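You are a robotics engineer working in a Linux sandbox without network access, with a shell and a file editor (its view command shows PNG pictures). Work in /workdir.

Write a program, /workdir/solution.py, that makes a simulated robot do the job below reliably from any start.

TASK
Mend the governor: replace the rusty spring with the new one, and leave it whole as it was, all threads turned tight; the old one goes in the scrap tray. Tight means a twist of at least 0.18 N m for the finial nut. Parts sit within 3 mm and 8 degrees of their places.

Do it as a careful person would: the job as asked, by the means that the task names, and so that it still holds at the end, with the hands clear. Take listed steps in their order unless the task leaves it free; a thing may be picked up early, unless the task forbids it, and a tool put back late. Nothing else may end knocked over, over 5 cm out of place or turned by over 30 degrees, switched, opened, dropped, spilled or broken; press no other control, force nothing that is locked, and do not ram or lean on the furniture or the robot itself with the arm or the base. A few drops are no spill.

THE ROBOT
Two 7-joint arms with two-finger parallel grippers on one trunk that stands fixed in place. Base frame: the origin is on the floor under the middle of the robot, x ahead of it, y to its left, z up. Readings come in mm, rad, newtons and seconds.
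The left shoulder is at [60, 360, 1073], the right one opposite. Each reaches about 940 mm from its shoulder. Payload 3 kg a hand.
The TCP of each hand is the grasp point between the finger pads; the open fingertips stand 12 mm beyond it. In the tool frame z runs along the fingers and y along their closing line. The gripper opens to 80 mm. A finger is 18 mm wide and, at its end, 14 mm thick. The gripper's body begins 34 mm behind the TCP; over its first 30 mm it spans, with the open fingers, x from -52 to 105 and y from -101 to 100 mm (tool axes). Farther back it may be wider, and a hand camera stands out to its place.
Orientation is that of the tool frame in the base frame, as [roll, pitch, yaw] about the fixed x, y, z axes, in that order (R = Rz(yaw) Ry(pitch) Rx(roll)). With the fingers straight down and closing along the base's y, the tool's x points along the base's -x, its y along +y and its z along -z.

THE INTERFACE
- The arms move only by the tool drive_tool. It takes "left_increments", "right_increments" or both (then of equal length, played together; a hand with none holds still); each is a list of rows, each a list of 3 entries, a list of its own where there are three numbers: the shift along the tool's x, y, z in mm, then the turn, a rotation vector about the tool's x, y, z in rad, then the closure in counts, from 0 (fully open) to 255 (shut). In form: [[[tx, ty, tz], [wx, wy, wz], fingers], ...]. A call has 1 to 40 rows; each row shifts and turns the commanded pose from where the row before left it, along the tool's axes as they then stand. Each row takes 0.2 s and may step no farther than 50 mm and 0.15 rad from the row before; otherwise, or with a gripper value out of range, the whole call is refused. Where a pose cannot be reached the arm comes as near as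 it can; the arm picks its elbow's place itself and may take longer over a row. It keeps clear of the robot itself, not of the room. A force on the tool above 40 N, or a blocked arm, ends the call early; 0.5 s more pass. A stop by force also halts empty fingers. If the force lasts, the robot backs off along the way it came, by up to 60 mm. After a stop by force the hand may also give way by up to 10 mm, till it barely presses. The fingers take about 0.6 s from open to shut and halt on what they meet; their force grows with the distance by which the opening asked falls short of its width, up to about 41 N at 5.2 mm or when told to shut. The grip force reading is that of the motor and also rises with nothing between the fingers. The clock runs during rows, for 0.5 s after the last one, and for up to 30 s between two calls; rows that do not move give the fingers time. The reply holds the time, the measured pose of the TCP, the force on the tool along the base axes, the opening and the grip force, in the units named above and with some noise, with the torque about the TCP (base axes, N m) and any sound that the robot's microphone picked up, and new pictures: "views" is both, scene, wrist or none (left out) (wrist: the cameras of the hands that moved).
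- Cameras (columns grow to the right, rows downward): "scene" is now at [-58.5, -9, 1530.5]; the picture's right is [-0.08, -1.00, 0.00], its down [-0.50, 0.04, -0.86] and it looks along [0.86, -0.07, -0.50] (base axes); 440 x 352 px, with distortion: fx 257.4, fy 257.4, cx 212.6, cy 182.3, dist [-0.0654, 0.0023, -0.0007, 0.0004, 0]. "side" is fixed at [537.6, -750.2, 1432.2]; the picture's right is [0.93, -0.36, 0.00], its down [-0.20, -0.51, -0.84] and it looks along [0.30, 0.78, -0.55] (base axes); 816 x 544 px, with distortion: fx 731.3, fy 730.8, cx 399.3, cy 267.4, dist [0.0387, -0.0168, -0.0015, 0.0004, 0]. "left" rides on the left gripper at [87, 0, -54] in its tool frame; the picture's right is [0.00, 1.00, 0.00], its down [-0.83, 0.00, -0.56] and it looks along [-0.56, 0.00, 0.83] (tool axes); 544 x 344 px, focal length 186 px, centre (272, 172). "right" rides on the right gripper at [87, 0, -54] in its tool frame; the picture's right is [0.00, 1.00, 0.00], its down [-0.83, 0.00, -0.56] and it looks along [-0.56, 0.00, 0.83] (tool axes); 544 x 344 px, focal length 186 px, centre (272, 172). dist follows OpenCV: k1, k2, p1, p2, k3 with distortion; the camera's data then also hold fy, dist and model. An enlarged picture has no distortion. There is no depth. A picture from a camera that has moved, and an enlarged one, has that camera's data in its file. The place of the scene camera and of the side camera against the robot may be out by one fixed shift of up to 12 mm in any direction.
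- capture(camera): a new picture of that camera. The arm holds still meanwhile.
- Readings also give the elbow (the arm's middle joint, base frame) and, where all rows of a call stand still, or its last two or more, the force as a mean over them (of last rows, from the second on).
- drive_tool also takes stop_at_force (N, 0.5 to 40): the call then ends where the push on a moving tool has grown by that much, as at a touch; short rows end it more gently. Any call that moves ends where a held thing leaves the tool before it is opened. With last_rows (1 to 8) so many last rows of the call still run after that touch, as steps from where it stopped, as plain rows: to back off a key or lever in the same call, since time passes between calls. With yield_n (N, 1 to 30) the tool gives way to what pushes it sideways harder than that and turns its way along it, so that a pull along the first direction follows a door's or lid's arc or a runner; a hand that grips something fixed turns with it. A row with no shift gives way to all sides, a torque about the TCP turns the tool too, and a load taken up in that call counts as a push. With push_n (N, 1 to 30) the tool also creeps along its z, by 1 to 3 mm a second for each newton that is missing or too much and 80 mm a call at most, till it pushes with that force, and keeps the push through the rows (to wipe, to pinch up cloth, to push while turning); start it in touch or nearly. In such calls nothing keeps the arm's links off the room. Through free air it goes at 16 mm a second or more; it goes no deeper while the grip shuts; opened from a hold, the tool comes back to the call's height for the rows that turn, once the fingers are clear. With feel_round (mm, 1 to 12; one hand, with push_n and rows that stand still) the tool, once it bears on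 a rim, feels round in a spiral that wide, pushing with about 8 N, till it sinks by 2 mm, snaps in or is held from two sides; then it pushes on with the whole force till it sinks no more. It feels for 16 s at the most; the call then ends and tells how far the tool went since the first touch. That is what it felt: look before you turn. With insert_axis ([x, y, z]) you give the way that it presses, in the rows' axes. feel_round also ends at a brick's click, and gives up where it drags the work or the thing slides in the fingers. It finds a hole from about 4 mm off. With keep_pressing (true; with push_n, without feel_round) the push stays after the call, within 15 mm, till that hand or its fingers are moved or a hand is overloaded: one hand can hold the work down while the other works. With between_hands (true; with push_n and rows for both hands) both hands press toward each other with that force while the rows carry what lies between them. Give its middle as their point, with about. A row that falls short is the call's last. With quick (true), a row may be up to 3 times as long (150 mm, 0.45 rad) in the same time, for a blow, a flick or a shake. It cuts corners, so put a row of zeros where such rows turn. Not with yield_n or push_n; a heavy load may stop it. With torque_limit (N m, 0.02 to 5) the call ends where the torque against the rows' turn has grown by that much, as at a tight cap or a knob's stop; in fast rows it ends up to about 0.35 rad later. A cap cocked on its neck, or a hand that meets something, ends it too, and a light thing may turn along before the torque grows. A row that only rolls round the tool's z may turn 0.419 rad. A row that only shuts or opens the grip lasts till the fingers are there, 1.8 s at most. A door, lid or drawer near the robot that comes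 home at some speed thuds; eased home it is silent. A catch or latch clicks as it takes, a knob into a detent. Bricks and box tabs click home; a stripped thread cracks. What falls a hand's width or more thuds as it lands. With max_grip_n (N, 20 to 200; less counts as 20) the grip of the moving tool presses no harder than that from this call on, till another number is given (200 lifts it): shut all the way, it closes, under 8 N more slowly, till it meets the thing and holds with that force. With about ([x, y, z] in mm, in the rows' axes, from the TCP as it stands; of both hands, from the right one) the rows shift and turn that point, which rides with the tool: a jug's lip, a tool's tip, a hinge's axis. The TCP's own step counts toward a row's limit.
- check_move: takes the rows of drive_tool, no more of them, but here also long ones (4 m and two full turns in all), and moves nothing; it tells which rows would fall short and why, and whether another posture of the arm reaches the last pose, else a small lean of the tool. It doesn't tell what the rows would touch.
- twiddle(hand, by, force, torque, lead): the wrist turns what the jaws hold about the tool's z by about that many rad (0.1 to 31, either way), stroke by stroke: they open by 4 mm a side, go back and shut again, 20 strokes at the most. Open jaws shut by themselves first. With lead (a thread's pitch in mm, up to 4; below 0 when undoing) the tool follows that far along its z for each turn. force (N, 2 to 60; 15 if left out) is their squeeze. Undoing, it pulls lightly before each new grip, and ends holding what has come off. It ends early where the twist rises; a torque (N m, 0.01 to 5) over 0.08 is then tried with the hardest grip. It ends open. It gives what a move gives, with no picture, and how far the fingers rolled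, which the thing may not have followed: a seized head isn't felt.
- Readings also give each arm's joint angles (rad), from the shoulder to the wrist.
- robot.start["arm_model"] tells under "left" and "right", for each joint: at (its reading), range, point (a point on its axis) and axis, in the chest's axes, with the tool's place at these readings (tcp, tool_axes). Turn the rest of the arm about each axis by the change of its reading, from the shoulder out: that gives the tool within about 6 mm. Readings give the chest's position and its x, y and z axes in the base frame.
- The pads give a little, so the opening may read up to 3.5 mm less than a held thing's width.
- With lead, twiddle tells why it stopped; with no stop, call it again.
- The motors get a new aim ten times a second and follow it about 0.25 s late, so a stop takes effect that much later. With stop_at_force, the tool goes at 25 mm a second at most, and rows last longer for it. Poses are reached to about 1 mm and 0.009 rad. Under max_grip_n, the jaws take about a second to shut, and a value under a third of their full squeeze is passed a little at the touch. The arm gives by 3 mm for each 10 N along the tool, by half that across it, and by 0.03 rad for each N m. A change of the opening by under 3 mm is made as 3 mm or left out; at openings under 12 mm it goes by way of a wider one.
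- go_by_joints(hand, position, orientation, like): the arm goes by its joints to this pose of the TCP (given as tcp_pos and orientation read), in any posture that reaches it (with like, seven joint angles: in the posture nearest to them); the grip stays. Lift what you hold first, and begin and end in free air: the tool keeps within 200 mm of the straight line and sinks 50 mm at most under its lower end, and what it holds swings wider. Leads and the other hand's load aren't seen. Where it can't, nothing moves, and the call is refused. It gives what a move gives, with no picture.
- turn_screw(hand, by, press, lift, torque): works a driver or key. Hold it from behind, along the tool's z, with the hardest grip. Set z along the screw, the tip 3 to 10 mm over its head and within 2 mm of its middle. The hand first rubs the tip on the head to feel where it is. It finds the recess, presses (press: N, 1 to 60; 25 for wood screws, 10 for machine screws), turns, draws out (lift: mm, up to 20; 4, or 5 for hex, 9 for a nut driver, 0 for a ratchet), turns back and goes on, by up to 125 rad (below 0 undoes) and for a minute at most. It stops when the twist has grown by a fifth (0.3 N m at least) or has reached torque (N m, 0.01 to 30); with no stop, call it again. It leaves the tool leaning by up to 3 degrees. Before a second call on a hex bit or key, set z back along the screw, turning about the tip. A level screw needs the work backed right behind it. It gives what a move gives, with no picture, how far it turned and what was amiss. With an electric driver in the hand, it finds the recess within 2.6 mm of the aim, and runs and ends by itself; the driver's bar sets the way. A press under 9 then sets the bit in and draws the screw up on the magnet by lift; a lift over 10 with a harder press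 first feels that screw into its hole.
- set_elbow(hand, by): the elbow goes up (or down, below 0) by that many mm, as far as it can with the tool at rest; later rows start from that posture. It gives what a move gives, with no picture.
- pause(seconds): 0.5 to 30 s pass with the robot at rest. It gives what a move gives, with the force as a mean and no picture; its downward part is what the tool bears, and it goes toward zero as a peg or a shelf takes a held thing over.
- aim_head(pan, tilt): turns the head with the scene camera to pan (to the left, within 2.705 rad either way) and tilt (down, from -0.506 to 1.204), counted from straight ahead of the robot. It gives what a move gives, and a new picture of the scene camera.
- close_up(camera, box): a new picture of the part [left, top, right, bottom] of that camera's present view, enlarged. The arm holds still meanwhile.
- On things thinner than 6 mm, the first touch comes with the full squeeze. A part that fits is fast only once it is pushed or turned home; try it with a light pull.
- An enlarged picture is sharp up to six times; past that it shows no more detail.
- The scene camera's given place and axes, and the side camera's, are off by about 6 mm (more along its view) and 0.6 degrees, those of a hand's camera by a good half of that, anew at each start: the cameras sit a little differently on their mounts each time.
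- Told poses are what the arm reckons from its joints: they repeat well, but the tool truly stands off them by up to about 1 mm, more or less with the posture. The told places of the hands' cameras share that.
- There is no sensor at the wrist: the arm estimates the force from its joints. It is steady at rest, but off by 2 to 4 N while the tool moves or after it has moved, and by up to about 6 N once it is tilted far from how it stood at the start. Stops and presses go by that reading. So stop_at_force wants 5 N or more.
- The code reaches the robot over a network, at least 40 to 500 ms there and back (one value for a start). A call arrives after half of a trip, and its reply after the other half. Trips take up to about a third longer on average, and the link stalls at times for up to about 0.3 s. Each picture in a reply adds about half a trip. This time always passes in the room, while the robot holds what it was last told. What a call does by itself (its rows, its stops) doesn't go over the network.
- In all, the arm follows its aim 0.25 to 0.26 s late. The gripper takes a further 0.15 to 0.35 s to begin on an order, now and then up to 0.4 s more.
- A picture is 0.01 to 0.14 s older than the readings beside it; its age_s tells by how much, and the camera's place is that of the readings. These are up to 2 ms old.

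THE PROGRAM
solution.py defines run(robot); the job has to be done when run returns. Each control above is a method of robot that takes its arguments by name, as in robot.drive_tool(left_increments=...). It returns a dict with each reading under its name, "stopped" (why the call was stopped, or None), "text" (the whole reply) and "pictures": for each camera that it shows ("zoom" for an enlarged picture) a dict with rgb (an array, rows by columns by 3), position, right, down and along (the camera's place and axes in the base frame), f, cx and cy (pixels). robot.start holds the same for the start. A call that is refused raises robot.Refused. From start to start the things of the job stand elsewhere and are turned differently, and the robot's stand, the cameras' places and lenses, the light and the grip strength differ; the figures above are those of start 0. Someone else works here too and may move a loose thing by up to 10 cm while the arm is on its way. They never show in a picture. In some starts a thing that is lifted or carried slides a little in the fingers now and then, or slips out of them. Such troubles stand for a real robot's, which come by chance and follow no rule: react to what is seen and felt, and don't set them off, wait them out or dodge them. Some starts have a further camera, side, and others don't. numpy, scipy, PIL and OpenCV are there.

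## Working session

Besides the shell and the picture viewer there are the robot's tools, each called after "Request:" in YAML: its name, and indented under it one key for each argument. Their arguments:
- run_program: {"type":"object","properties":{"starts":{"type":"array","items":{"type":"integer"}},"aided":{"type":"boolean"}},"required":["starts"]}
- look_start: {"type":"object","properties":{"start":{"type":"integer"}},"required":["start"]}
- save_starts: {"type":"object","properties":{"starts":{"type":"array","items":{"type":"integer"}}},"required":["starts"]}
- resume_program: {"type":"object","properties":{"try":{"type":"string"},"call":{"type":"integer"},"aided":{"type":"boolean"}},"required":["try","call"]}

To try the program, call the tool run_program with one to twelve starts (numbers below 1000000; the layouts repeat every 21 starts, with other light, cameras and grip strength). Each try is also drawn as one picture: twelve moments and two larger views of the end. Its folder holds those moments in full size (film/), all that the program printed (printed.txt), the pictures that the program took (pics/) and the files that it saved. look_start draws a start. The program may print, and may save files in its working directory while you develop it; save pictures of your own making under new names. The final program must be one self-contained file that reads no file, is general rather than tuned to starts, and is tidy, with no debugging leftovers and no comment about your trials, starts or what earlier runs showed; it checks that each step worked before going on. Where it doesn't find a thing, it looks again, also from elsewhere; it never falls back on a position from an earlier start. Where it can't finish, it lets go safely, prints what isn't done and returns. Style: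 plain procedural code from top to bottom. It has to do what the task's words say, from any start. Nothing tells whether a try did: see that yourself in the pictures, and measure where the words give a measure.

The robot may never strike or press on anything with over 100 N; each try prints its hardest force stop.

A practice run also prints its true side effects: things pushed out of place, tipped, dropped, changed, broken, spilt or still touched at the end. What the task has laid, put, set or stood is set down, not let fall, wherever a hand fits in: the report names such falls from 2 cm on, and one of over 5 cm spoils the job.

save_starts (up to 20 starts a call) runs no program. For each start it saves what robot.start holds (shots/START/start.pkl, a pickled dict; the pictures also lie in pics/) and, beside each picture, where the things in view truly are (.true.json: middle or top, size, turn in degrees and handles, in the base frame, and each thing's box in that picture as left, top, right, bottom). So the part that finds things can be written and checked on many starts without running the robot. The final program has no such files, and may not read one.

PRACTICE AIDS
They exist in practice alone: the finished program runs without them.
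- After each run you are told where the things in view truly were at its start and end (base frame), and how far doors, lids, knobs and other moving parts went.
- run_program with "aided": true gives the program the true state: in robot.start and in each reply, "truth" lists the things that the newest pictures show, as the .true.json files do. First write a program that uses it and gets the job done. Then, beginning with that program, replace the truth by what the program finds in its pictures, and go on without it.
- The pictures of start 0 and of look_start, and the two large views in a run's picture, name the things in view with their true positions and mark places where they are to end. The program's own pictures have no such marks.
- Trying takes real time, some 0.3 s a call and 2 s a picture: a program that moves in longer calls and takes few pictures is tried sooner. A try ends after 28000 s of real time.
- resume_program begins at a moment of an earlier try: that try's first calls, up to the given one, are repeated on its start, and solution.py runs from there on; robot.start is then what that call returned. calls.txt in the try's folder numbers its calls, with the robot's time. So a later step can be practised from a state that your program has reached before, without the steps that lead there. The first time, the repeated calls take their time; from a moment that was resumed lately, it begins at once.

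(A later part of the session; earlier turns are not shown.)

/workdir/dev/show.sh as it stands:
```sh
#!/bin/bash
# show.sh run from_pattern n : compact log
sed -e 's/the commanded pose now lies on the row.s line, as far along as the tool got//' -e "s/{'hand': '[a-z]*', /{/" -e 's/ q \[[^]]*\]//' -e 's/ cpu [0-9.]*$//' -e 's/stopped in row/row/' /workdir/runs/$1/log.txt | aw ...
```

Request:
run_program:
  starts: [0,1,3,6,18,5,7,9]
  aided: true

```text
start 0: the program ran to its end; ended at 2344 s after 706 calls; force stops 0; side effects: none; picture: runs/032_start0/film.png
truly, at the start (base frame, mm): spring middle [866.0, -128.0, 751.0], turned -88.0 degrees; governor sleeve middle [800.0, -155.0, 850.0], turned -90.0 degrees; three-ball governor head middle [805.0, -155.0, 886.0], turned -90.0 degrees; finial nut middle [800.0, -155.0, 925.0], turned -90.0 degrees; rusty spring middle [800.0, -155.0, 826.0], turned -90.0 degrees; scrap tray top [735.0, -5.0, 744.0], turned -90.0 degrees; pressure gauge middle [650.0, 114.0, 749.0], turned -82.0 degrees; brown card box right front ear middle [680.0, 202.0, 741.0], turned to -0.0 degrees (shut 90.0, open 0.0); brown card box inner wall middle [633.0, 315.0, 741.0], turned to 0.0 degrees (shut 90.0, open 0.0)
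truly, at the end (base frame, mm): spring middle [882.0, -189.0, 751.0], turned -79.0 degrees; governor sleeve middle [638.0, -245.0, 750.0], turned -110.0 degrees; three-ball governor head middle [672.0, -149.0, 766.0], turned -80.0 degrees; finial nut middle [710.0, -235.0, 753.0], turned -151.0 degrees; rusty spring middle [730.0, -12.0, 758.0], turned -138.0 degrees; scrap tray top [735.0, -5.0, 744.0], turned -90.0 degrees
truly, parts that move: brown card box right front ear turns from 90 (shut) to 0 (open) degrees: -0 at the start, -0 to -0 on the way, -0 at the end; brown card box inner wall turns from 90 (shut) to 0 (open) degrees: 0 at the start, 0 to 0 on the way, 0 at the end; brown card box right side turns from 90 (shut) to 0 (open) degrees: 0 at the start, 0 to 0 on the way, 0 at the end; brown card box right back ear turns from 90 (shut) to 0 (open) degrees: 0 at the start, 0 to 0 on the way, 0 at the end; brown card box right lid wing turns from 90 (shut) to 0 (open) degrees: 0 at the start, 0 to 0 on the way, 0 at the end; brown card box front wall turns from 90 (shut) to 0 (open) degrees: -0 at the start, -0 to -0 on the way, -0 at the end; brown card box wall top turns from 90 (shut) to 0 (open) degrees: -0 at the start, -0 to -0 on the way, -0 at the end
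Stopped: the new spring doesn't get to the spindle. Not done: new spring to the spindle, sleeve to the spindle, head to the spindle, nut to the spindle

start 1: the program ran to its end; ended at 693 s after 231 calls; force stops 0; side effects: none; picture: runs/032_start1/film.png
truly, at the start (base frame, mm): spring middle [498.0, 6.0, 754.0], turned -159.0 degrees; governor sleeve middle [495.0, -100.0, 850.0], turned -180.0 degrees; three-ball governor head middle [495.0, -105.0, 886.0], turned -180.0 degrees; finial nut middle [495.0, -100.0, 925.0], turned -180.0 degrees; rusty spring middle [495.0, -100.0, 826.0], turned -180.0 degrees; scrap tray top [645.0, -35.0, 744.0], turned -180.0 degrees; leaflet middle [488.0, -432.0, 873.0], turned -178.0 degrees; scrap tray middle [645.0, -35.0, 752.0], turned -180.0 degrees
truly, at the end (base frame, mm): spring middle [495.0, -100.0, 826.0], turned -180.0 degrees; governor sleeve middle [495.0, -100.0, 850.0], turned -90.0 degrees; three-ball governor head middle [495.0, -105.0, 886.0], turned 179.0 degrees; finial nut middle [495.0, -100.0, 925.0], turned 30.0 degrees; rusty spring middle [634.0, -32.0, 758.0], turned -17.0 degrees; scrap tray top [645.0, -35.0, 744.0], turned 180.0 degrees
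truly, parts that move: brown card box right side turns from 90 (shut) to 0 (open) degrees: 0 at the start, 0 to 0 on the way, 0 at the end; brown card box right back ear turns from 90 (shut) to 0 (open) degrees: 0 at the start, 0 to 0 on the way, 0 at the end; brown card box right front ear turns from 90 (shut) to 0 (open) degrees: -0 at the start, -0 to -0 on the way, -0 at the end; brown card box right lid wing turns from 90 (shut) to 0 (open) degrees: 0 at the start, 0 to 0 on the way, 0 at the end
The governor is mended.

start 3: the program ran to its end; ended at 1211 s after 376 calls; force stops 0; side effects: none; picture: runs/032_start3/film.png
truly, at the start (base frame, mm): spring middle [606.0, -161.0, 751.0], turned 32.0 degrees; governor sleeve middle [545.0, -100.0, 850.0], turned -180.0 degrees; three-ball governor head middle [545.0, -105.0, 886.0], turned -180.0 degrees; finial nut middle [545.0, -100.0, 925.0], turned -180.0 degrees; rusty spring middle [545.0, -100.0, 826.0], turned -180.0 degrees; scrap tray top [551.0, 23.0, 744.0], turned 48.0 degrees; leaflet middle [551.0, -426.0, 873.0], turned -177.0 degrees; scrap tray middle [551.0, 23.0, 752.0], turned 48.0 degrees
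truly, at the end (base frame, mm): spring middle [545.0, -100.0, 826.0], turned 67.0 degrees; governor sleeve middle [545.0, -100.0, 850.0], turned -175.0 degrees; three-ball governor head middle [545.0, -105.0, 886.0], turned 175.0 degrees; finial nut middle [545.0, -100.0, 925.0], turned 99.0 degrees; rusty spring middle [559.0, 26.0, 758.0], turned 142.0 degrees; scrap tray top [551.0, 23.0, 744.0], turned 48.0 degrees
truly, parts that move: brown card box right side turns from 90 (shut) to 0 (open) degrees: 0 at the start, 0 to 0 on the way, 0 at the end; brown card box right back ear turns from 90 (shut) to 0 (open) degrees: 0 at the start, 0 to 0 on the way, 0 at the end; brown card box right front ear turns from 90 (shut) to 0 (open) degrees: -0 at the start, -0 to -0 on the way, -0 at the end; brown card box right lid wing turns from 90 (shut) to 0 (open) degrees: 0 at the start, 0 to 0 on the way, 0 at the end
The sleeve is not in the fingers.
The sleeve is not in the fingers.
The new spring is not in the fingers.
The governor is mended.

start 6: the program ran to its end; ended at 860 s after 279 calls; force stops 0; side effects: none; picture: runs/032_start6/film.png
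truly, at the start (base frame, mm): spring middle [473.0, 2.0, 754.0], turned -69.0 degrees; governor sleeve middle [545.0, -50.0, 850.0], turned -180.0 degrees; three-ball governor head middle [545.0, -55.0, 886.0], turned -180.0 degrees; finial nut middle [545.0, -50.0, 925.0], turned -180.0 degrees; rusty spring middle [545.0, -50.0, 826.0], turned -180.0 degrees; scrap tray top [695.0, 15.0, 744.0], turned -180.0 degrees; leaflet middle [546.0, -268.0, 873.0], turned -179.0 degrees
truly, at the end (base frame, mm): spring middle [545.0, -50.0, 826.0], turned -100.0 degrees; governor sleeve middle [545.0, -50.0, 850.0], turned -62.0 degrees; three-ball governor head middle [544.0, -55.0, 886.0], turned 178.0 degrees; finial nut middle [545.0, -50.0, 925.0], turned -147.0 degrees; rusty spring middle [688.0, 18.0, 758.0], turned -42.0 degrees; scrap tray top [695.0, 15.0, 744.0], turned 180.0 degrees
truly, parts that move: brown card box right side turns from 90 (shut) to 0 (open) degrees: 0 at the start, 0 to 0 on the way, 0 at the end; brown card box right back ear turns from 90 (shut) to 0 (open) degrees: 0 at the start, 0 to 0 on the way, 0 at the end; brown card box right front ear turns from 90 (shut) to 0 (open) degrees: -0 at the start, -0 to -0 on the way, -0 at the end; brown card box right lid wing turns from 90 (shut) to 0 (open) degrees: 0 at the start, 0 to 0 on the way, 0 at the end; brown card box inner wall turns from 90 (shut) to 0 (open) degrees: 0 at the start, 0 to 0 on the way, 0 at the end
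The governor is mended.

start 18: the program ran to its end; ended at 876 s after 258 calls; force stops 0; side effects: none; picture: runs/032_start18/film.png
truly, at the start (base frame, mm): spring middle [738.0, 29.0, 762.0], turned 31.0 degrees; governor sleeve middle [750.0, -5.0, 850.0], turned -90.0 degrees; three-ball governor head middle [755.0, -5.0, 886.0], turned -90.0 degrees; finial nut middle [750.0, -5.0, 925.0], turned -90.0 degrees; rusty spring middle [750.0, -5.0, 826.0], turned -90.0 degrees; scrap tray top [615.0, -8.0, 744.0], turned -165.0 degrees; pressure gauge middle [600.0, 264.0, 749.0], turned -82.0 degrees; steam whistle middle [691.0, 263.0, 749.0], turned -100.0 degrees; brown card box right front ear middle [630.0, 352.0, 741.0], turned to -0.0 degrees (shut 90.0, open 0.0); brown card box right side middle [720.0, 352.0, 741.0], turned to 0.0 degrees (shut 90.0, open 0.0); red handwheel middle [775.0, 260.0, 749.0], turned -90.0 degrees
truly, at the end (base frame, mm): spring middle [750.0, -5.0, 826.0], turned 68.0 degrees; governor sleeve middle [750.0, -5.0, 850.0], turned -22.0 degrees; three-ball governor head middle [755.0, -5.0, 886.0], turned -87.0 degrees; finial nut middle [750.0, -5.0, 925.0], turned 100.0 degrees; rusty spring middle [617.0, -8.0, 758.0], turned -151.0 degrees; scrap tray top [615.0, -8.0, 744.0], turned -165.0 degrees
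truly, parts that move: brown card box right front ear turns from 90 (shut) to 0 (open) degrees: -0 at the start, -0 to -0 on the way, -0 at the end; brown card box right side turns from 90 (shut) to 0 (open) degrees: 0 at the start, 0 to 0 on the way, 0 at the end; brown card box right back ear turns from 90 (shut) to 0 (open) degrees: 0 at the start, 0 to 0 on the way, 0 at the end; brown card box front wall turns from 90 (shut) to 0 (open) degrees: -0 at the start, -0 to -0 on the way, -0 at the end
The governor is mended.

start 5: the program ran to its end; ended at 786 s after 237 calls; force stops 0; side effects: none; picture: runs/032_start5/film.png
truly, at the start (base frame, mm): spring middle [463.0, -26.0, 754.0], turned -175.0 degrees; governor sleeve middle [545.0, -200.0, 850.0], turned -180.0 degrees; three-ball governor head middle [545.0, -205.0, 886.0], turned -180.0 degrees; finial nut middle [545.0, -200.0, 925.0], turned -180.0 degrees; rusty spring middle [545.0, -200.0, 826.0], turned -180.0 degrees; scrap tray top [695.0, -135.0, 744.0], turned -180.0 degrees; leaflet middle [556.0, -454.0, 873.0], turned -178.0 degrees
truly, at the end (base frame, mm): spring middle [545.0, -200.0, 826.0], turned 175.0 degrees; governor sleeve middle [545.0, -200.0, 850.0], turned 168.0 degrees; three-ball governor head middle [545.0, -205.0, 886.0], turned 178.0 degrees; finial nut middle [545.0, -200.0, 925.0], turned 8.0 degrees; rusty spring middle [689.0, -134.0, 758.0], turned -42.0 degrees; scrap tray top [695.0, -135.0, 744.0], turned -180.0 degrees
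truly, parts that move: brown card box right side turns from 90 (shut) to 0 (open) degrees: 0 at the start, 0 to 0 on the way, 0 at the end; brown card box right back ear turns from 90 (shut) to 0 (open) degrees: 0 at the start, 0 to 0 on the way, 0 at the end; brown card box right front ear turns from 90 (shut) to 0 (open) degrees: -0 at the start, -0 to -0 on the way, -0 at the end; brown card box inner wall turns from 90 (shut) to 0 (open) degrees: 0 at the start, 0 to 0 on the way, 0 at the end; brown card box right lid wing turns from 90 (shut) to 0 (open) degrees: 0 at the start, 0 to 0 on the way, 0 at the end
The governor is mended.

start 7: the program ran to its end; ended at 1038 s after 389 calls; force stops 0; side effects: none; picture: runs/032_start7/film.png
truly, at the start (base frame, mm): spring middle [633.0, -199.0, 754.0], turned 123.0 degrees; governor sleeve middle [545.0, -100.0, 850.0], turned -180.0 degrees; three-ball governor head middle [545.0, -105.0, 886.0], turned -180.0 degrees; finial nut middle [545.0, -100.0, 925.0], turned -180.0 degrees; rusty spring middle [545.0, -100.0, 826.0], turned -180.0 degrees; scrap tray top [695.0, -35.0, 744.0], turned -180.0 degrees; leaflet middle [550.0, -414.0, 873.0], turned -176.0 degrees; peg board middle [390.0, -65.0, 750.0], turned -180.0 degrees; scrap tray middle [695.0, -35.0, 752.0], turned -180.0 degrees
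truly, at the end (base frame, mm): spring middle [545.0, -100.0, 826.0], turned 128.0 degrees; governor sleeve middle [546.0, -100.0, 850.0], turned -103.0 degrees; three-ball governor head middle [545.0, -106.0, 886.0], turned 179.0 degrees; finial nut middle [545.0, -100.0, 925.0], turned 40.0 degrees; rusty spring middle [686.0, -31.0, 758.0], turned 106.0 degrees; scrap tray top [695.0, -35.0, 744.0], turned -180.0 degrees
truly, parts that move: brown card box right side turns from 90 (shut) to 0 (open) degrees: 0 at the start, 0 to 0 on the way, 0 at the end; brown card box right back ear turns from 90 (shut) to 0 (open) degrees: 0 at the start, 0 to 0 on the way, 0 at the end; brown card box right front ear turns from 90 (shut) to 0 (open) degrees: -0 at the start, -0 to -0 on the way, -0 at the end; brown card box right lid wing turns from 90 (shut) to 0 (open) degrees: 0 at the start, 0 to 0 on the way, 0 at the end
The head is not in the fingers.
The sleeve is not in the fingers.
The governor is mended.

start 9: the program ran to its end; ended at 876 s after 300 calls; force stops 0; side effects: none; picture: runs/032_start9/film.png
truly, at the start (base frame, mm): spring middle [777.0, 5.0, 754.0], turned -65.0 degrees; governor sleeve middle [750.0, -105.0, 850.0], turned -90.0 degrees; three-ball governor head middle [755.0, -105.0, 886.0], turned -90.0 degrees; finial nut middle [750.0, -105.0, 925.0], turned -90.0 degrees; rusty spring middle [750.0, -105.0, 826.0], turned -90.0 degrees; scrap tray top [614.0, -129.0, 744.0], turned -6.0 degrees; pressure gauge middle [600.0, 164.0, 749.0], turned -82.0 degrees; brown card box right front ear middle [630.0, 252.0, 741.0], turned to -0.0 degrees (shut 90.0, open 0.0); steam whistle middle [691.0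, 164.0, 749.0], turned -100.0 degrees
truly, at the end (base frame, mm): spring middle [750.0, -105.0, 826.0], turned -63.0 degrees; governor sleeve middle [750.0, -105.0, 850.0], turned -130.0 degrees; three-ball governor head middle [756.0, -105.0, 886.0], turned -92.0 degrees; finial nut middle [750.0, -105.0, 925.0], turned -168.0 degrees; rusty spring middle [622.0, -134.0, 758.0], turned 99.0 degrees; scrap tray top [614.0, -129.0, 744.0], turned -6.0 degrees
truly, parts that move: brown card box right front ear turns from 90 (shut) to 0 (open) degrees: -0 at the start, -0 to -0 on the way, -0 at the end; brown card box right side turns from 90 (shut) to 0 (open) degrees: 0 at the start, 0 to 0 on the way, 0 at the end; brown card box right back ear turns from 90 (shut) to 0 (open) degrees: 0 at the start, 0 to 0 on the way, 0 at the end; brown card box wall top turns from 90 (shut) to 0 (open) degrees: -0 at the start, -0 to -0 on the way, -0 at the end; brown card box right lid wing turns from 90 (shut) to 0 (open) degrees: 0 at the start, 0 to 0 on the way, 0 at the end; brown card box front wall turns from 90 (shut) to 0 (open) degrees: -0 at the start, -0 to -0 on the way, -0 at the end
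The governor is mended.
```

```bash
cd /workdir; dev/show.sh 032_start0 120 420 200 | grep -v "fit[0-9]* tray" | head -120
```

```text
 532.1 #123      = pick held rusty spring tcp [ 799.9 -156.9  962.5] tilt 50 head 90 w 21.2
 532.1 #123    put_in_tray rusty spring
 544.6 #129      set_down
 544.6 #129        carry
 550.4 #133            fit17 rusty spring found 0.91 mid [737.3  -5.1 790.3] tilt 12.8 moved [ 0.5  0.6 -0.1] | err [ 0.3 -0.1  0.3] true tilt 14 yaw -130.0
 552.1 #134          = carry goal [734.2  -8.  746.3] tcp [737.2  -3.9 802.5] tilt 35 head 50 w 21.2
 552.1 #134        lower
 555.7 #135            > drive_tool {'stop_at_force': 6} tcp [737.   -3.6 772.8] w 21.2 F [-0.7 -1.7 -2.4] | row 12 (right hand): touch;  
 555.7 #135          = lower -0.1
 558.9 #137    find rusty spring
 590.3 #156        fit18 rusty spring found 1.00 mid [730.  -12.4 757.6] tilt 0.0 moved [-1.6 -1.   2.4] | err [-0.  -0.4 -0.4] true tilt 0 yaw -138.0
 590.3 #156        fit19 rusty spring found 0.51 mid [730.1 -13.8 753.2] tilt 0.0 moved [ 0.1 -1.4  0. ] | err [ 0.1 -1.8 -4.8] true tilt 0 yaw -138.0
 590.3 #156        fit20 rusty spring found 1.00 mid [729.9 -12.4 757.6] tilt 0.5 moved [-0.  0. -0.] | err [-0.1 -0.4 -0.4] true tilt 0 yaw -138.0
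 590.3 #156  bring new spring spindle
 590.3 #156    pick new spring
 590.3 #156      nudge new spring
 638.5 #158          > set_elbow {'by': 25.038385269431274} tcp [669.2 -43.9 843. ] w 0.0 F [ 0.4 -0.1 -1.8] |  [ 317.  -278.2 1257. ]
 652.1 #166      = pick held None tcp [842.2 -85.3 794. ] tilt 34 head -75 w 0.0
 652.1 #166    find new spring
 689.0 #185        fit21 new spring found 0.98 mid [ 868.9 -132.6  750.4] tilt 90.0 moved [-0.7 -1.2 -4.8] | err [ 0.9 -0.6 -0.6] true tilt 90 yaw -87.0
 689.0 #185        fit22 new spring found 0.99 mid [ 868.8 -132.6  750.5] tilt 90.0 moved [-0.1  0.   0. ] | err [ 0.8 -0.6 -0.5] true tilt 90 yaw -87.0
 689.0 #185        fit23 new spring found 0.98 mid [ 868.8 -132.6  750.4] tilt 89.0 moved [-0.  0.  0.] | err [ 0.8 -0.6 -0.6] true tilt 90 yaw -87.0
 689.0 #185    pick new spring
 689.0 #185      nudge new spring
 749.3 #194      = pick held None tcp [843.2 -89.1 792.5] tilt 24 head 90 w 0.0
 749.3 #194    find new spring
 780.6 #213        fit24 new spring found 0.98 mid [ 868.8 -131.7  750.2] tilt 90.0 moved [-0.8 -0.3 -5. ] | err [ 0.8 -0.7 -0.8] true tilt 90 yaw -86.0
 780.6 #213        fit25 new spring found 0.97 mid [ 868.7 -131.7  750.5] tilt 90.0 moved [-0.1  0.   0. ] | err [ 0.7 -0.7 -0.5] true tilt 90 yaw -86.0
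 780.6 #213        fit26 new spring found 0.98 mid [ 868.8 -131.7  750.2] tilt 90.5 moved [-0.  0.  0.] | err [ 0.8 -0.7 -0.8] true tilt 90 yaw -86.0
 780.6 #213    pick new spring
 780.6 #213      nudge new spring
 839.5 #222      = pick held None tcp [843.2 -88.4 792.7] tilt 24 head 90 w 0.0
 839.5 #222    find new spring
 871.4 #241        fit27 new spring found 0.99 mid [ 869.1 -131.8  749.6] tilt 90.0 moved [-0.5 -0.4 -5.6] | err [ 1.1 -0.8 -1.4] true tilt 90 yaw -86.0
 871.4 #241        fit28 new spring found 0.95 mid [ 868.7 -131.7  750.5] tilt 90.0 moved [-0.4  0.1  0. ] | err [ 0.7 -0.7 -0.5] true tilt 90 yaw -86.0
 871.4 #241        fit29 new spring found 0.98 mid [ 869.1 -131.8  749.7] tilt 90.7 moved [-0.   0.   0.1] | err [ 1.1 -0.8 -1.3] true tilt 90 yaw -86.0
 871.4 #241    pick new spring
 871.4 #241      nudge new spring
 924.4 #250      = pick held None tcp [843.9 -87.3 792.9] tilt 24 head 90 w 0.0
 924.4 #250    find new spring
 955.7 #269        fit30 new spring found 0.99 mid [ 869.1 -131.7  749.7] tilt 90.0 moved [-0.5 -0.3 -5.4] | err [ 1.1 -0.7 -1.3] true tilt 90 yaw -86.0
 955.7 #269        fit31 new spring found 0.96 mid [ 868.6 -131.6  750.5] tilt 90.0 moved [-0.4  0.1  0. ] | err [ 0.6 -0.6 -0.5] true tilt 90 yaw -86.0
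 955.7 #269        fit32 new spring found 0.99 mid [ 869.  -131.7  749.8] tilt 90.9 moved [-0.   0.   0.1] | err [ 1.  -0.7 -1.2] true tilt 90 yaw -86.0
 955.7 #269    pick new spring
 955.7 #269      nudge new spring
 994.8 #271          > set_elbow {'by': 29.333627573910007} tcp [ 725.7 -173.7  903.4] w 0.0 F [ 0.6 -1.7 -2.3] |  [ 286.  -238.9 1275.1]
1013.8 #279      = pick held None tcp [843.7 -88.7 792.9] tilt 34 head -75 w 0.0
1013.8 #279    find new spring
1050.4 #298        fit33 new spring found 0.98 mid [ 870.7 -136.   750.3] tilt 90.0 moved [-1.9 -1.6 -4.9] | err [ 0.7 -1.  -0.7] true tilt 90 yaw -83.0
1050.4 #298        fit34 new spring found 0.99 mid [ 870.6 -136.   750.5] tilt 90.0 moved [-0.1  0.   0. ] | err [ 0.6 -1.  -0.5] true tilt 90 yaw -83.0
1050.4 #298        fit35 new spring found 0.99 mid [ 870.7 -136.   750.3] tilt 90.7 moved [-0.   0.   0.1] | err [ 0.7 -1.  -0.7] true tilt 90 yaw -83.0
1050.4 #298    pick new spring
1050.4 #298      nudge new spring
1101.2 #307      = pick held None tcp [845.1 -92.1 792.8] tilt 24 head 90 w 0.0
1101.2 #307    find new spring
1132.6 #326        fit36 new spring found 0.99 mid [ 871.  -134.3  749.7] tilt 90.0 moved [ 1.4  0.1 -5.5] | err [ 1.  -0.3 -1.3] true tilt 90 yaw -83.0
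1132.6 #326        fit37 new spring found 0.97 mid [ 870.5 -134.2  750.5] tilt 90.0 moved [-0.5  0.1  0. ] | err [ 0.5 -0.2 -0.5] true tilt 90 yaw -83.0
1132.6 #326        fit38 new spring found 0.99 mid [ 871.  -134.3  749.8] tilt 90.4 moved [-0. -0.  0.] | err [ 1.  -0.3 -1.2] true tilt 90 yaw -83.0
1132.6 #326    pick new spring
1132.6 #326      nudge new spring
1186.2 #335      = pick held None tcp [845.7 -92.4 793. ] tilt 24 head 90 w 0.0
1186.2 #335    find new spring
1217.7 #354        fit39 new spring found 0.98 mid [ 870.8 -134.2  749.9] tilt 90.0 moved [ 1.2  0.2 -5.3] | err [ 0.8 -0.2 -1.1] true tilt 90 yaw -83.0
1217.7 #354        fit40 new spring found 0.97 mid [ 870.4 -134.2  750.5] tilt 90.0 moved [-0.4  0.1  0. ] | err [ 0.4 -0.2 -0.5] true tilt 90 yaw -83.0
1217.7 #354        fit41 new spring found 0.99 mid [ 870.7 -134.2  749.9] tilt 89.4 moved [-0.  0.  0.] | err [ 0.7 -0.2 -1.1] true tilt 90 yaw -83.0
1217.7 #354    pick new spring
1217.7 #354      nudge new spring
1274.6 #363      = pick held None tcp [845.8 -91.6 792.8] tilt 24 head 90 w 0.0
1274.6 #363    find new spring
1282.2 #368        > set_elbow {'by': 15.434918499367768} tcp [ 732.3 -172.4 1040.3] w 0.0 F [ 2.1 -1.9 -2.1] |  [ 263.9 -260.1 1308. ]
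1307.7 #383        fit42 new spring found 0.99 mid [ 871.  -134.2  749.6] tilt 90.0 moved [ 1.4  0.2 -5.6] | err [ 1.  -0.2 -1.4] true tilt 90 yaw -83.0
1307.7 #383        fit43 new spring found 0.93 mid [ 870.5 -134.2  750.5] tilt 90.0 moved [-0.5  0.1  0. ] | err [ 0.5 -0.2 -0.5] true tilt 90 yaw -83.0
1307.7 #383        fit44 new spring found 0.99 mid [ 871.  -134.2  749.6] tilt 90.3 moved [-0.  0.  0.] | err [ 1.  -0.2 -1.4] true tilt 90 yaw -83.0
1307.7 #383    pick new spring
1307.7 #383      nudge new spring
1364.0 #392      = pick held None tcp [845.8 -89.3 792.3] tilt 24 head 90 w 0.0
1364.0 #392    find new spring
1395.6 #411        fit45 new spring found 0.99 mid [ 870.8 -134.5  749.8] tilt 90.0 moved [ 1.2 -0.1 -5.4] | err [ 0.8 -0.5 -1.2] true tilt 90 yaw -83.0
1395.6 #411        fit46 new spring found 0.96 mid [ 870.4 -134.4  750.5] tilt 90.0 moved [-0.3  0.1  0. ] | err [ 0.4 -0.4 -0.5] true tilt 90 yaw -83.0
1395.6 #411        fit47 new spring found 0.99 mid [ 870.7 -134.5  749.8] tilt 90.4 moved [-0.  0.  0.] | err [ 0.7 -0.5 -1.2] true tilt 90 yaw -83.0
1395.6 #411    pick new spring
1395.6 #411      nudge new spring
1436.4 #413          > set_elbow {'by': 24.35445676789209} tcp [ 724.4 -175.9  903.6] w 0.0 F [ 1.5 -2.2 -1.3] |  [ 285.1 -239.  1276. ]
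```

View /workdir/runs/032_start0/film.png

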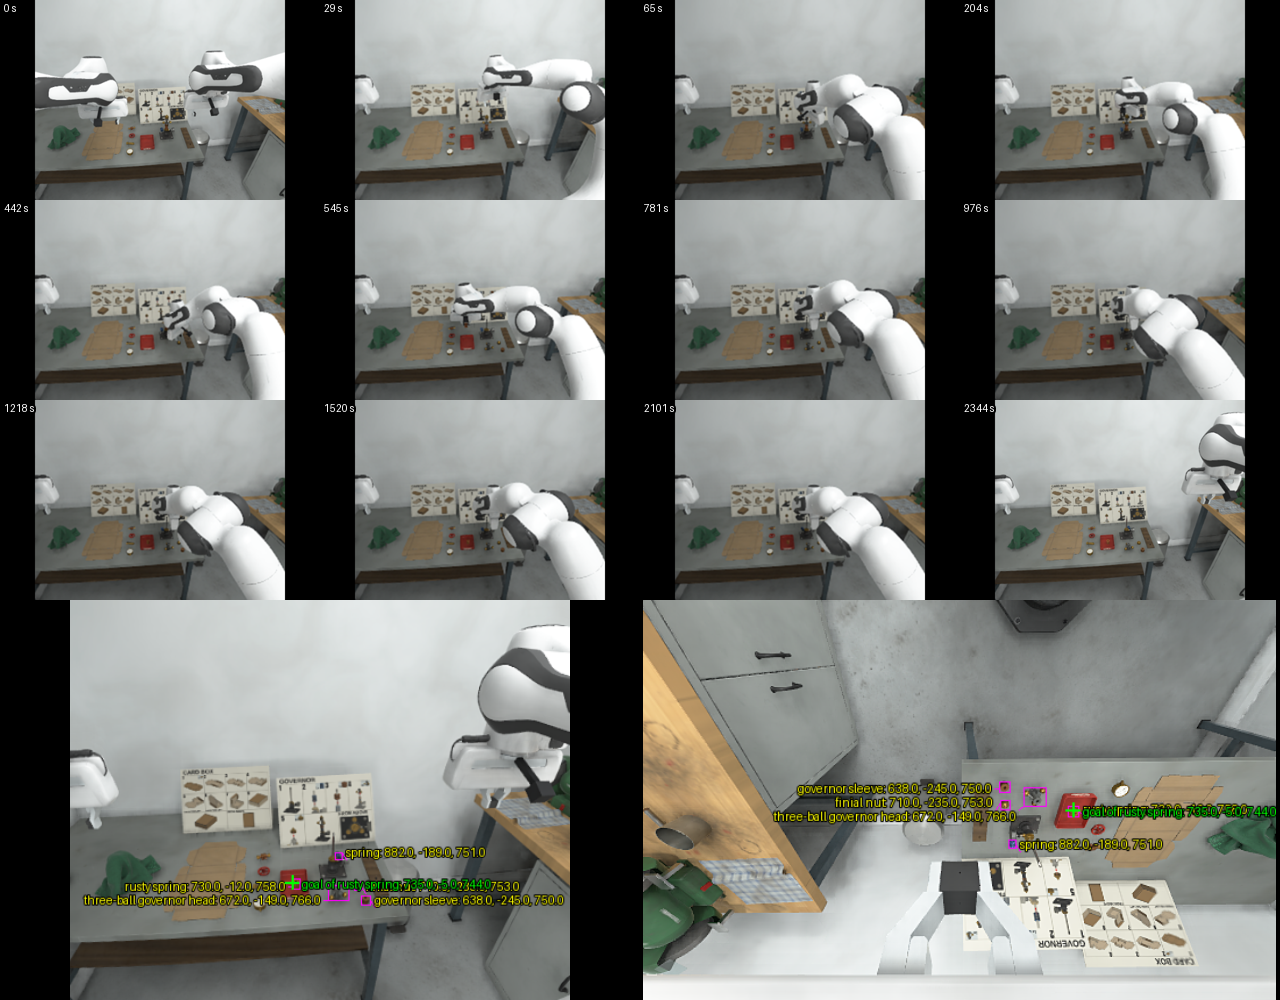

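```bash
cd /workdir; dev/show.sh 032_start0 420 720 200 | grep -v "tilt 90.0 moved" | grep -v "  find new\|  pick new" | tail -42; echo; for s in 1 3 6 18 5 7 9; do echo "== $s"; grep -n "travel failed\|elbow out\|short\|thud\|heard\|sound\|blocked\|left the tool\|nudge\|give_up" runs/032_start$s/log.txt | cut -c1-230; done
```

```text
1449.6 #421      = pick held None tcp [844.7 -90.9 793.4] tilt 24 head 90 w 0.0
1481.3 #440        fit50 new spring found 1.00 mid [ 870.7 -134.4  750.1] tilt 90.8 moved [-0.   0.   0.1] | err [ 0.7 -0.4 -0.9] true tilt 90 yaw -83.0
1481.3 #440      nudge new spring
1533.5 #449      = pick held None tcp [845.5 -91.1 793.1] tilt 24 head 90 w 0.0
1566.1 #468        fit53 new spring found 0.99 mid [ 871.2 -136.2  749.9] tilt 90.3 moved [-0.  0.  0.] | err [ 0.2 -0.2 -1.1] true tilt 90 yaw -83.0
1566.1 #468      nudge new spring
1607.9 #470          > set_elbow {'by': 25.54180932556119} tcp [ 725.9 -174.6  903.7] w 0.0 F [ 1.2 -1.7 -2.1] |  [ 288.1 -246.  1276.8]
1621.0 #478      = pick held None tcp [845.9 -91.9 793.3] tilt 24 head 90 w 0.0
1652.2 #497        fit56 new spring found 1.00 mid [ 870.8 -134.8  749.8] tilt 90.7 moved [-0.  0.  0.] | err [ 0.8 -0.8 -1.2] true tilt 90 yaw -82.0
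1652.2 #497      nudge new spring
1705.9 #506      = pick held None tcp [845.2 -91.2 792.7] tilt 24 head 90 w 0.0
1737.2 #525        fit59 new spring found 0.99 mid [ 870.8 -134.9  750.1] tilt 89.2 moved [-0.1  0.   0.1] | err [ 0.8 -0.9 -0.9] true tilt 90 yaw -82.0
1737.2 #525      nudge new spring
1787.8 #534      = pick held None tcp [845.2 -91.4 792.9] tilt 24 head 90 w 0.0
1795.4 #539        > set_elbow {'by': 14.718963725087633} tcp [ 732.2 -173.9 1039.4] w 0.0 F [ 1.5 -0.1 -0.6] |  [ 263.  -258.9 1308. ]
1821.0 #554        fit62 new spring found 0.99 mid [ 871.3 -136.9  750. ] tilt 89.5 moved [-0. -0.  0.] | err [ 0.3 -0.9 -1. ] true tilt 90 yaw -82.0
1821.0 #554      nudge new spring
1875.0 #563      = pick held None tcp [846.6 -95.2 793.1] tilt 24 head 90 w 0.0
1906.9 #582        fit65 new spring found 0.95 mid [ 871.6 -138.2  749.6] tilt 90.4 moved [-0. -0.  0.] | err [ 0.6 -0.2 -1.4] true tilt 90 yaw -81.0
1906.9 #582      nudge new spring
1948.3 #584          > set_elbow {'by': 23.51680361151989} tcp [ 728.2 -177.2  903.7] w 0.0 F [ 0.9 -1.2 -1.4] |  [ 286.9 -237.9 1273. ]
1963.5 #592      = pick held None tcp [846.  -94.9 793.3] tilt 24 head 90 w 0.0
1994.8 #611        fit68 new spring found 0.99 mid [ 871.3 -136.5  749.8] tilt 90.3 moved [-0.  0. -0.] | err [ 0.3 -0.5 -1.2] true tilt 90 yaw -80.0
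1994.8 #611      nudge new spring
2048.8 #620      = pick held None tcp [845.8 -93.9 793.6] tilt 24 head 90 w 0.0
2079.8 #639        fit71 new spring found 1.00 mid [ 871.3 -136.7  749.8] tilt 89.2 moved [-0.  0.  0.] | err [ 0.3 -0.7 -1.2] true tilt 90 yaw -80.0
2079.8 #639      nudge new spring
2121.2 #641          > set_elbow {'by': 23.246065605512968} tcp [ 728.2 -177.5  904.9] w 0.0 F [ 1.2 -1.6 -2.9] |  [ 288.  -242.1 1274.8]
2134.7 #649      = pick held None tcp [846.3 -95.2 792.4] tilt 24 head 90 w 0.0
2165.8 #668        fit74 new spring found 0.86 mid [ 883.  -190.6  750.3] tilt 91.5 moved [-0.  0. -0.] | err [-0.  -0.6 -0.7] true tilt 90 yaw -78.0
2165.8 #668      nudge new spring
2231.6 #676      = pick held None tcp [ 883.5 -241.2  793.7] tilt 24 head -165 w 0.0
2265.2 #695        fit77 new spring found 0.84 mid [ 883.1 -190.7  749.7] tilt 91.9 moved [ 0.  0. -0.] | err [ 0.1 -0.7 -1.3] true tilt 90 yaw -80.0
2265.2 #695      nudge new spring
2334.1 #703      = pick held None tcp [ 883.2 -238.8  790.6] tilt 12 head -45 w 0.0
2334.1 #703  give_up

== 1
== 3
39: 382.2 # 99        > drive_tool {'stop_at_force': 15} tcp [ 545.4 -100.7  957. ] w 0.0 F [1.9 2.6 1.9] | stopped in row 10 (left hand): the held thing left the tool 
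44: 409.8 #113        > drive_tool {'stop_at_force': 15} tcp [ 545.1 -100.7  892.6] w 7.8 F [-2.1  0.8 -1.4] | stopped in row 5 (left hand): the held thing left the tool 
76: 572.5 #198        > drive_tool {'stop_at_force': 15} tcp [ 611.8 -165.1  778.1] w 0.0 F [ 1.5 -0.4 -0.2] | stopped in row 3 (right hand): the held thing left the tool 
== 6
== 18
49: 395.0 #105          elbow out [ 331. -506. 1181.]
100: 570.2 #190        elbow out [ 312.1 -538.1 1182. ]
== 5
== 7
28: 320.3 # 79        > drive_tool {'stop_at_force': 15} tcp [545.5 -99.5 941. ] w 0.0 F [ 0.5  0.1 -1.5] | stopped in row 3 (left hand): the held thing left the tool 
100: 554.2 #205        travel failed to [ 439.4 -219.1  791.4] dump 2 tcp [ 522.8 -127.   865.7] tilt 50 head 50 q [ 1.03  0.82 -0.02  1.46 -0.83  1.33 -0.85] w 40.1
102: 567.5 #213        > drive_tool {'stop_at_force': 15} tcp [ 456.2 -190.   785.1] w 0.0 F [-1.8  0.6 -1.1] | stopped in row 3 (left hand): the held thing left the tool 
109: 601.6 #234        travel failed to [ 438.9 -218.4  790. ] dump 3 tcp [ 456.2 -188.7  845.1] tilt 0 head 90 q [ 0.52  0.75  0.49  1.68 -0.45  0.84 -0.36] w 40.0
134: 668.9 #270      nudge nut
== 9
127: 542.7 #217      nudge nut
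```

```bash
cd /workdir; dev/show.sh 032_start7 70 330 190 | grep -v "  lower$\|  carry$\|= lower\|set_down$"; echo; dev/show.sh 032_start9 205 270 190 | grep -v "  lower$\|  carry$\|= lower\|set_down$"
```

```text
 306.4 # 71        fit8 nut found 0.99 mid [467.5  -9.7 752.5] tilt 0.2 moved [-0.   0.1  0. ] | err [ 0.5  0.3 -0.5] true tilt 0 yaw 67.0
 306.4 # 71  bring head bench
 306.4 # 71    pick head
 320.3 # 79        > drive_tool {'stop_at_force': 15} tcp [545.5 -99.5 941. ] w 0.0 F [ 0.5  0.1 -1.5] | row 3 (left hand): the held thing left the tool 
 322.0 # 80      = pick held None tcp [545.8 -99.4 940.8] tilt 0 head -150 w 40.0
 322.0 # 80    find head
 330.7 # 86        fit9 head found 0.96 mid [545.9 -99.5 887. ] tilt 0.1 moved [-0.   0.2 -0.1] | err [0.9 5.5 1. ] true tilt 0 yaw 176.0
 330.7 # 86    pick head
 344.6 # 93      = pick held head tcp [546.2 -99.1 990.3] tilt 0 head 86 w 23.6
 352.1 # 97          fit10 head found 0.95 mid [551.8  38.7 796.8] tilt 0.1 moved [-0.   0.1 -0.1] | err [0.8 5.7 0.8] true tilt 0 yaw -179.0
 353.8 # 98        = carry goal [551.9  38.3 741.1] tcp [551.4  37.6 823.2] tilt 0 head 90 w 23.6
 357.1 # 99          > drive_tool {'stop_at_force': 6} tcp [551.2  37.8 792.9] w 23.6 F [-0.6  0.9  0.5] | row 12 (left hand): touch;  
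 360.3 #102        fit11 head found 0.94 mid [551.4  37.5 766.7] tilt 0.0 moved [ 0.1 -0.8  0.1] | err [1.4 4.5 0.7] true tilt 0 yaw -179.0
 360.3 #102  bring sleeve bench
 360.3 #102    pick sleeve
 382.3 #111      = pick held sleeve tcp [546.4 -99.8 957.3] tilt 48 head 10 w 25.1
 391.7 #115          fit12 sleeve found 0.95 mid [ 455.8 -189.7  780.2] tilt 1.3 moved [-0.  -0.  -0.7] | err [ 0.8 -0.7  1.2] true tilt 1 yaw -131.0
 393.3 #116        = carry goal [ 455.9 -189.7  741.1] tcp [ 455.6 -189.   791.1] tilt 49 head 60 w 25.1
 396.9 #117          > drive_tool {'stop_at_force': 6} tcp [ 456.  -189.8  761.9] w 25.1 F [-1.8  0.4  2.7] | row 12 (left hand): touch;  
 400.0 #120        fit13 sleeve found 1.00 mid [ 456.1 -190.3  751.2] tilt 0.2 moved [ 0.  -0.5 -0. ] | err [ 1.1 -0.3  1.2] true tilt 0 yaw -131.0
 400.0 #120  bring rusty spring tray
 400.0 #120    pick rusty spring
 417.6 #128      = pick held rusty spring tcp [545.9 -99.6 961.2] tilt 50 head 60 w 21.1
 417.6 #128    put_in_tray rusty spring
 426.8 #134        fit14 tray found 0.95 mid [695.3 -34.4 752.6] tilt 0.0 moved [-0.3  0.1  0. ] | err [0.3 0.6 0.6] true tilt 0 yaw -180.0
 431.7 #138            fit15 rusty spring found 0.95 mid [695.  -34.7 791.1] tilt 13.0 moved [ 0.5 -0.1  0. ] | err [1.  0.3 0.1] true tilt 14 yaw 109.0
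 433.4 #139          = carry goal [692.1 -33.8 747.7] tcp [698.2 -34.7 802.2] tilt 35 head -10 w 21.1
 437.0 #140            > drive_tool {'stop_at_force': 6} tcp [698.1 -35.  772. ] w 21.1 F [ 0.6 -0.4 -0.5] | row 12 (left hand): touch;  
 439.9 #142    find rusty spring
 469.5 #161        fit16 rusty spring found 0.99 mid [687.  -30.5 758.4] tilt 0.0 moved [-5.9  0.1  1.8] | err [1.  0.5 0.4] true tilt 0 yaw 106.0
 469.5 #161        fit17 rusty spring found 0.57 mid [687.3 -29.9 754.6] tilt 0.0 moved [0.3 0.7 0. ] | err [ 1.3  1.1 -3.4] true tilt 0 yaw 106.0
 469.5 #161        fit18 rusty spring found 0.90 mid [686.9 -30.3 758.4] tilt 2.1 moved [-0.   0.2 -0. ] | err [0.9 0.7 0.4] true tilt 0 yaw 106.0
 469.5 #161  bring new spring spindle
 469.5 #161    pick new spring
 482.5 #167        fit19 new spring found 0.97 mid [ 633.8 -199.3  754.6] tilt 0.0 moved [ 0.1 -0.3  0. ] | err [ 0.8 -0.3  0.6] true tilt 0 yaw 123.0
 490.4 #171      = pick held new spring tcp [ 632.8 -200.   795.9] tilt 22 head 34 w 21.3
 500.7 #176          fit20 new spring found 0.98 mid [ 396.2 -225.3  784.6] tilt 0.5 moved [ 0.5 -0.2 -0.5] | err [ 1.2 -0.3 -0.4] true tilt 1 yaw 69.0
 502.3 #177        = carry goal [ 395.9 -225.7  741.1] tcp [ 395.1 -225.1  796.3] tilt 22 head -20 w 21.3
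 505.8 #178          > drive_tool {'stop_at_force': 6} tcp [ 394.9 -225.6  765.7] w 21.3 F [-0.4  2.7  0.6] | row 12 (left hand): touch;  
 508.7 #181        fit21 new spring found 0.98 mid [ 395.3 -225.6  754. ] tilt 0.1 moved [-1.2  0.5  0. ] | err [ 1.3 -0.6  0. ] true tilt 0 yaw 69.0
 508.7 #181    pick new spring
 512.4 #183        > set_elbow {'by': 15.630401722468605} tcp [ 378.4 -219.5  807.4] w 36.3 F [ 0.  -0.5 -4. ] |  [ 221.   153.  1268.1]
 517.7 #188        fit22 new spring found 0.98 mid [ 394.8 -226.1  754.1] tilt 0.1 moved [-0.5 -0.5  0. ] | err [ 0.8 -1.1  0.1] true tilt 0 yaw 69.0
 525.0 #192      = pick held new spring tcp [ 394.5 -225.5  794.5] tilt 50 head -10 w 21.1
 525.0 #192    put_on_spindle new spring
 531.0 #196          fit23 new spring found 0.99 mid [546.  -99.6 951.3] tilt 0.2 moved [0.2 0.2 0.3] | err [ 1.  -0.6  1.3] true tilt 1 yaw 129.0
 532.6 #197        = carry goal [545.9 -99.7 813.1] tcp [545.  -99.4 960.2] tilt 50 head 50 w 21.1
 535.6 #198          > drive_tool {'stop_at_force': 6} tcp [545.6 -99.7 935. ] w 21.1 F [-1.4  1.8  2.1] | row 11 (left hand): touch;  
 537.0 #199          > drive_tool {'stop_at_force': 6} tcp [545.5 -99.8 935. ] w 21.1 F [-1.   2.1  1.6] | row 2 (left hand): touch;  
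 546.0 #200        > drive_tool {'push_n': 8, 'feel_round': 4} tcp [ 545.6 -100.1  855.5] w 21.1 F [-2.5 -0.5  1.7] | the left tool went since the first touch: [0.2, -0.3, -79.8] 
 548.6 #201          > drive_tool {'stop_at_force': 6} tcp [ 545.5 -100.7  837.1] w 21.1 F [-2.2  1.2  3. ] | row 8 (left hand): touch;  
 551.8 #204        fit24 new spring found 0.80 mid [ 546.3 -100.   826.3] tilt 0.2 moved [ 0.  -0.2 -0.4] | err [1.3 0.  0.3] true tilt 0 yaw 129.0
 551.8 #204  bring sleeve spindle
 551.8 #204    pick sleeve
 554.2 #205        travel failed to [ 439.4 -219.1  791.4] dump 2 tcp [ 522.8 -127.   865.7] tilt 50 head 50 w 40.1
 560.5 #209        fit25 sleeve found 1.00 mid [ 456.  -190.4  751.2] tilt 0.2 moved [-0.1 -0.1  0. ] | err [ 1.  -0.4  1.2] true tilt 0 yaw -131.0
 567.5 #213        > drive_tool {'stop_at_force': 15} tcp [ 456.2 -190.   785.1] w 0.0 F [-1.8  0.6 -1.1] | row 3 (left hand): the held thing left the tool 
 569.2 #214      = pick held None tcp [ 456.2 -190.   784.9] tilt 48 head 30 w 40.0
 569.2 #214    find sleeve
 599.4 #233        fit26 sleeve found 0.97 mid [ 456.2 -189.8  749.9] tilt 0.0 moved [ 0.3 -0.2 -3.2] | err [ 1.2  0.2 -0.1] true tilt 0 yaw -134.0
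 599.4 #233        fit27 sleeve found 0.89 mid [ 456.1 -189.6  751.1] tilt 0.0 moved [-0.1  0.2  0. ] | err [1.1 0.4 1.1] true tilt 0 yaw -134.0
 599.4 #233        fit28 sleeve found 0.97 mid [ 456.2 -189.9  749.8] tilt 1.4 moved [ 0.  -0.1 -0.1] | err [ 1.2  0.1 -0.2] true tilt 0 yaw -134.0
 599.4 #233    pick sleeve
 601.6 #234        travel failed to [ 438.9 -218.4  790. ] dump 3 tcp [ 456.2 -188.7  845.1] tilt 0 head 90 w 40.0
 609.8 #238        fit29 sleeve found 1.00 mid [ 456.1 -190.3  750. ] tilt 0.0 moved [-0.1 -0.5  0.1] | err [ 1.1 -0.3 -0. ] true tilt 0 yaw -134.0
 617.3 #242      = pick held sleeve tcp [ 456.6 -190.1  790.4] tilt 48 head 28 w 25.0
 617.3 #242    put_on_spindle sleeve
 622.6 #246          fit30 sleeve found 0.99 mid [544.6 -99.1 947.3] tilt 0.2 moved [ 0.1  0.2 -0.4] | err [ 0.6 -0.1  0.3] true tilt 0 yaw -102.0
 624.2 #247        = carry goal [545.9 -99.7 841.1] tcp [545.8 -98.9 957.6] tilt 48 head 61 w 25.0
 632.2 #248          > drive_tool {'stop_at_force': 6} tcp [546.2 -99.2 860.7] w 25.0 F [-0.7  0.9  2.4] | row 34 (left hand): touch;  
 635.3 #251        fit31 sleeve found 0.81 mid [ 546.3 -100.   851.6] tilt 0.2 moved [ 0.2 -0.5  1.9] | err [0.3 0.  1.6] true tilt 0 yaw -102.0
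 635.3 #251  bring head spindle
 635.3 #251    pick head
 644.8 #257        fit32 head found 0.94 mid [551.4  37.7 766.8] tilt 0.0 moved [0.1 0.2 0. ] | err [1.4 4.7 0.8] true tilt 0 yaw -179.0
 652.5 #261      = pick held head tcp [551.4  38.  823.7] tilt 0 head 91 w 23.6
 652.5 #261    put_on_spindle head
 657.6 #265          fit33 head found 0.95 mid [546.1 -99.2 963. ] tilt 0.4 moved [-0.   0.1  0.5] | err [1.1 4.8 1. ] true tilt 0 yaw -180.0
 659.3 #266        = carry goal [545.9 -99.7 861.1] tcp [ 545.9 -100.1  990.3] tilt 1 head 90 w 23.6
 665.7 #267          > drive_tool {'stop_at_force': 6} tcp [ 546.1 -100.6  913.5] w 23.6 F [-0.6 -0.7  0.3] | row 27 (left hand): touch;  
 668.9 #270        fit34 head found 0.94 mid [ 546.1 -100.4  886.4] tilt 0.2 moved [-0.   0.3 -0.6] | err [1.1 5.6 0.4] true tilt 0 yaw -180.0
 668.9 #270  bring nut spindle
 668.9 #270    pick nut
 668.9 #270      nudge nut
 698.1 #278      = pick held None tcp [498.4   7.7 791.2] tilt 12 head 105 w 0.0
 698.1 #278    find nut
 730.2 #299        fit35 nut found 1.00 mid [445.6 -19.1 753. ] tilt 0.0 moved [-1.3 -0.4 -3.1] | err [ 0.6 -0.1 -0. ] true tilt 0 yaw 57.0
 730.2 #299        fit36 nut found 0.99 mid [445.6 -18.9 754.1] tilt 0.0 moved [0.  0.1 0. ] | err [0.6 0.1 1.1] true tilt 0 yaw 57.0
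 730.2 #299        fit37 nut found 1.00 mid [445.5 -19.1 753. ] tilt 0.5 moved [-0.1 -0.   0. ] | err [ 0.5 -0.1 -0. ] true tilt 0 yaw 57.0
 730.2 #299    pick nut
 736.4 #304        fit38 nut found 1.00 mid [445.4 -18.3 754. ] tilt 0.0 moved [-0.2  0.6 -0.1] | err [0.4 0.7 1. ] true tilt 0 yaw 57.0
 740.6 #306        > drive_tool {'stop_at_force': 8} tcp [445.8 -18.9 760.2] w 42.1 F [-0.9 -1.8  2.3] | row 7 (left hand): touch;  
 742.3 #307      = pick held None tcp [445.3 -18.2 804.4] tilt 0 head 121 w 42.1
 742.3 #307    find nut
 774.1 #328        fit39 nut found 1.00 mid [445.5 -18.9 752.9] tilt 0.0 moved [-1.3 -0.2 -3.2] | err [ 0.5  0.1 -0.1] true tilt 0 yaw 57.0
 774.1 #328        fit40 nut found 0.99 mid [445.6 -18.8 754.1] tilt 0.0 moved [0.1 0.1 0. ] | err [0.6 0.2 1.1] true tilt 0 yaw 57.0
 774.1 #328        fit41 nut found 1.00 mid [445.6 -19.  752.9] tilt 0.7 moved [ 0.1 -0.1  0. ] | err [ 0.6  0.  -0.1] true tilt 0 yaw 57.0
 774.1 #328    pick nut

 521.6 #208          fit26 head found 0.93 mid [ 753.2 -103.4  959.2] tilt 0.6 moved [ 0.  -0.  -0.6] | err [-4.8 -0.4 -1.8] true tilt 3 yaw -91.0
 523.0 #209        = carry goal [ 752.3 -104.   858.1] tcp [ 752.2 -104.8  987. ] tilt 0 head -60 w 23.2
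 525.1 #210          > drive_tool {'stop_at_force': 6} tcp [ 752.4 -105.2  971.8] w 23.2 F [-0.4 -0.9 -3.7] | row 7 (right hand): touch;  
 528.4 #211          > drive_tool {'stop_at_force': 6} tcp [ 751.7 -105.   942.3] w 23.2 F [-3.  -0.2 -4.6] | row 13 (right hand): touch;  
 530.9 #212          > drive_tool {'stop_at_force': 6} tcp [ 751.2 -104.6  923.8] w 23.2 F [-3.   1.1 -5.7] | row 9 (right hand): touch;  
 538.7 #213        > drive_tool {'push_n': 8, 'feel_round': 4} tcp [ 751.  -104.4  911.2] w 23.2 F [-0.5 -0.5 -4.7] | the right tool went since the first touch: [0.0, 0.0, -0.2] row 3 (right
 540.0 #214          > drive_tool {'stop_at_force': 6} tcp [ 751.  -104.4  911.2] w 23.2 F [ 0.1 -0.5 -3.8] | row 2 (right hand): touch;  
 542.7 #217        fit27 head found 0.94 mid [ 751.7 -104.5  884.4] tilt 0.4 moved [0.5 0.2 0. ] | err [-4.3  0.5 -1.6] true tilt 0 yaw -92.0
 542.7 #217  bring nut spindle
 542.7 #217    pick nut
 542.7 #217      nudge nut
 590.0 #225      = pick held None tcp [ 729.4 -226.3  786.7] tilt 24 head -90 w 0.0
 590.0 #225    find nut
 622.1 #246        fit28 nut found 0.87 mid [ 706.6 -173.   751.9] tilt 0.0 moved [-0.7  0.  -1.3] | err [ 1.6  1.  -1.1] true tilt 0 yaw -14.0
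 622.1 #246        fit29 nut found 0.78 mid [ 706.  -172.7  751.1] tilt 0.0 moved [-0.6  0.3  0. ] | err [ 1.   1.3 -1.9] true tilt 0 yaw -14.0
 622.1 #246        fit30 nut found 0.88 mid [ 706.3 -172.8  751.8] tilt 2.0 moved [-0.3  0.2 -0. ] | err [ 1.3  1.2 -1.2] true tilt 0 yaw -14.0
 622.1 #246    pick nut
 633.7 #252        fit31 nut found 0.82 mid [ 706.6 -172.5  751.8] tilt 0.0 moved [ 0.   0.5 -0.1] | err [ 1.6  1.5 -1.2] true tilt 0 yaw -14.0
 641.0 #256      = pick held nut tcp [ 705.5 -173.2  784. ] tilt 20 head 20 w 25.8
 650.7 #261          fit32 nut found 0.92 mid [685.5 -12.7 781.1] tilt 0.6 moved [-0.   1.5  0.1] | err [ 0.5  0.3 -1.9] true tilt 1 yaw -124.0
 652.1 #262        = carry goal [686.3 -14.  738.1] tcp [686.4 -14.  783.5] tilt 20 head -90 w 25.8
 655.5 #263          > drive_tool {'stop_at_force': 6} tcp [687.  -13.6 754. ] w 25.8 F [-0.7  0.1 -1.4] | row 12 (right hand): touch;  
 658.5 #266        fit33 nut found 0.84 mid [687.8 -14.  751.5] tilt 0.2 moved [ 0.8 -0.3 -0.1] | err [ 0.8  0.  -1.5] true tilt 0 yaw -124.0
 658.5 #266    pick nut
```

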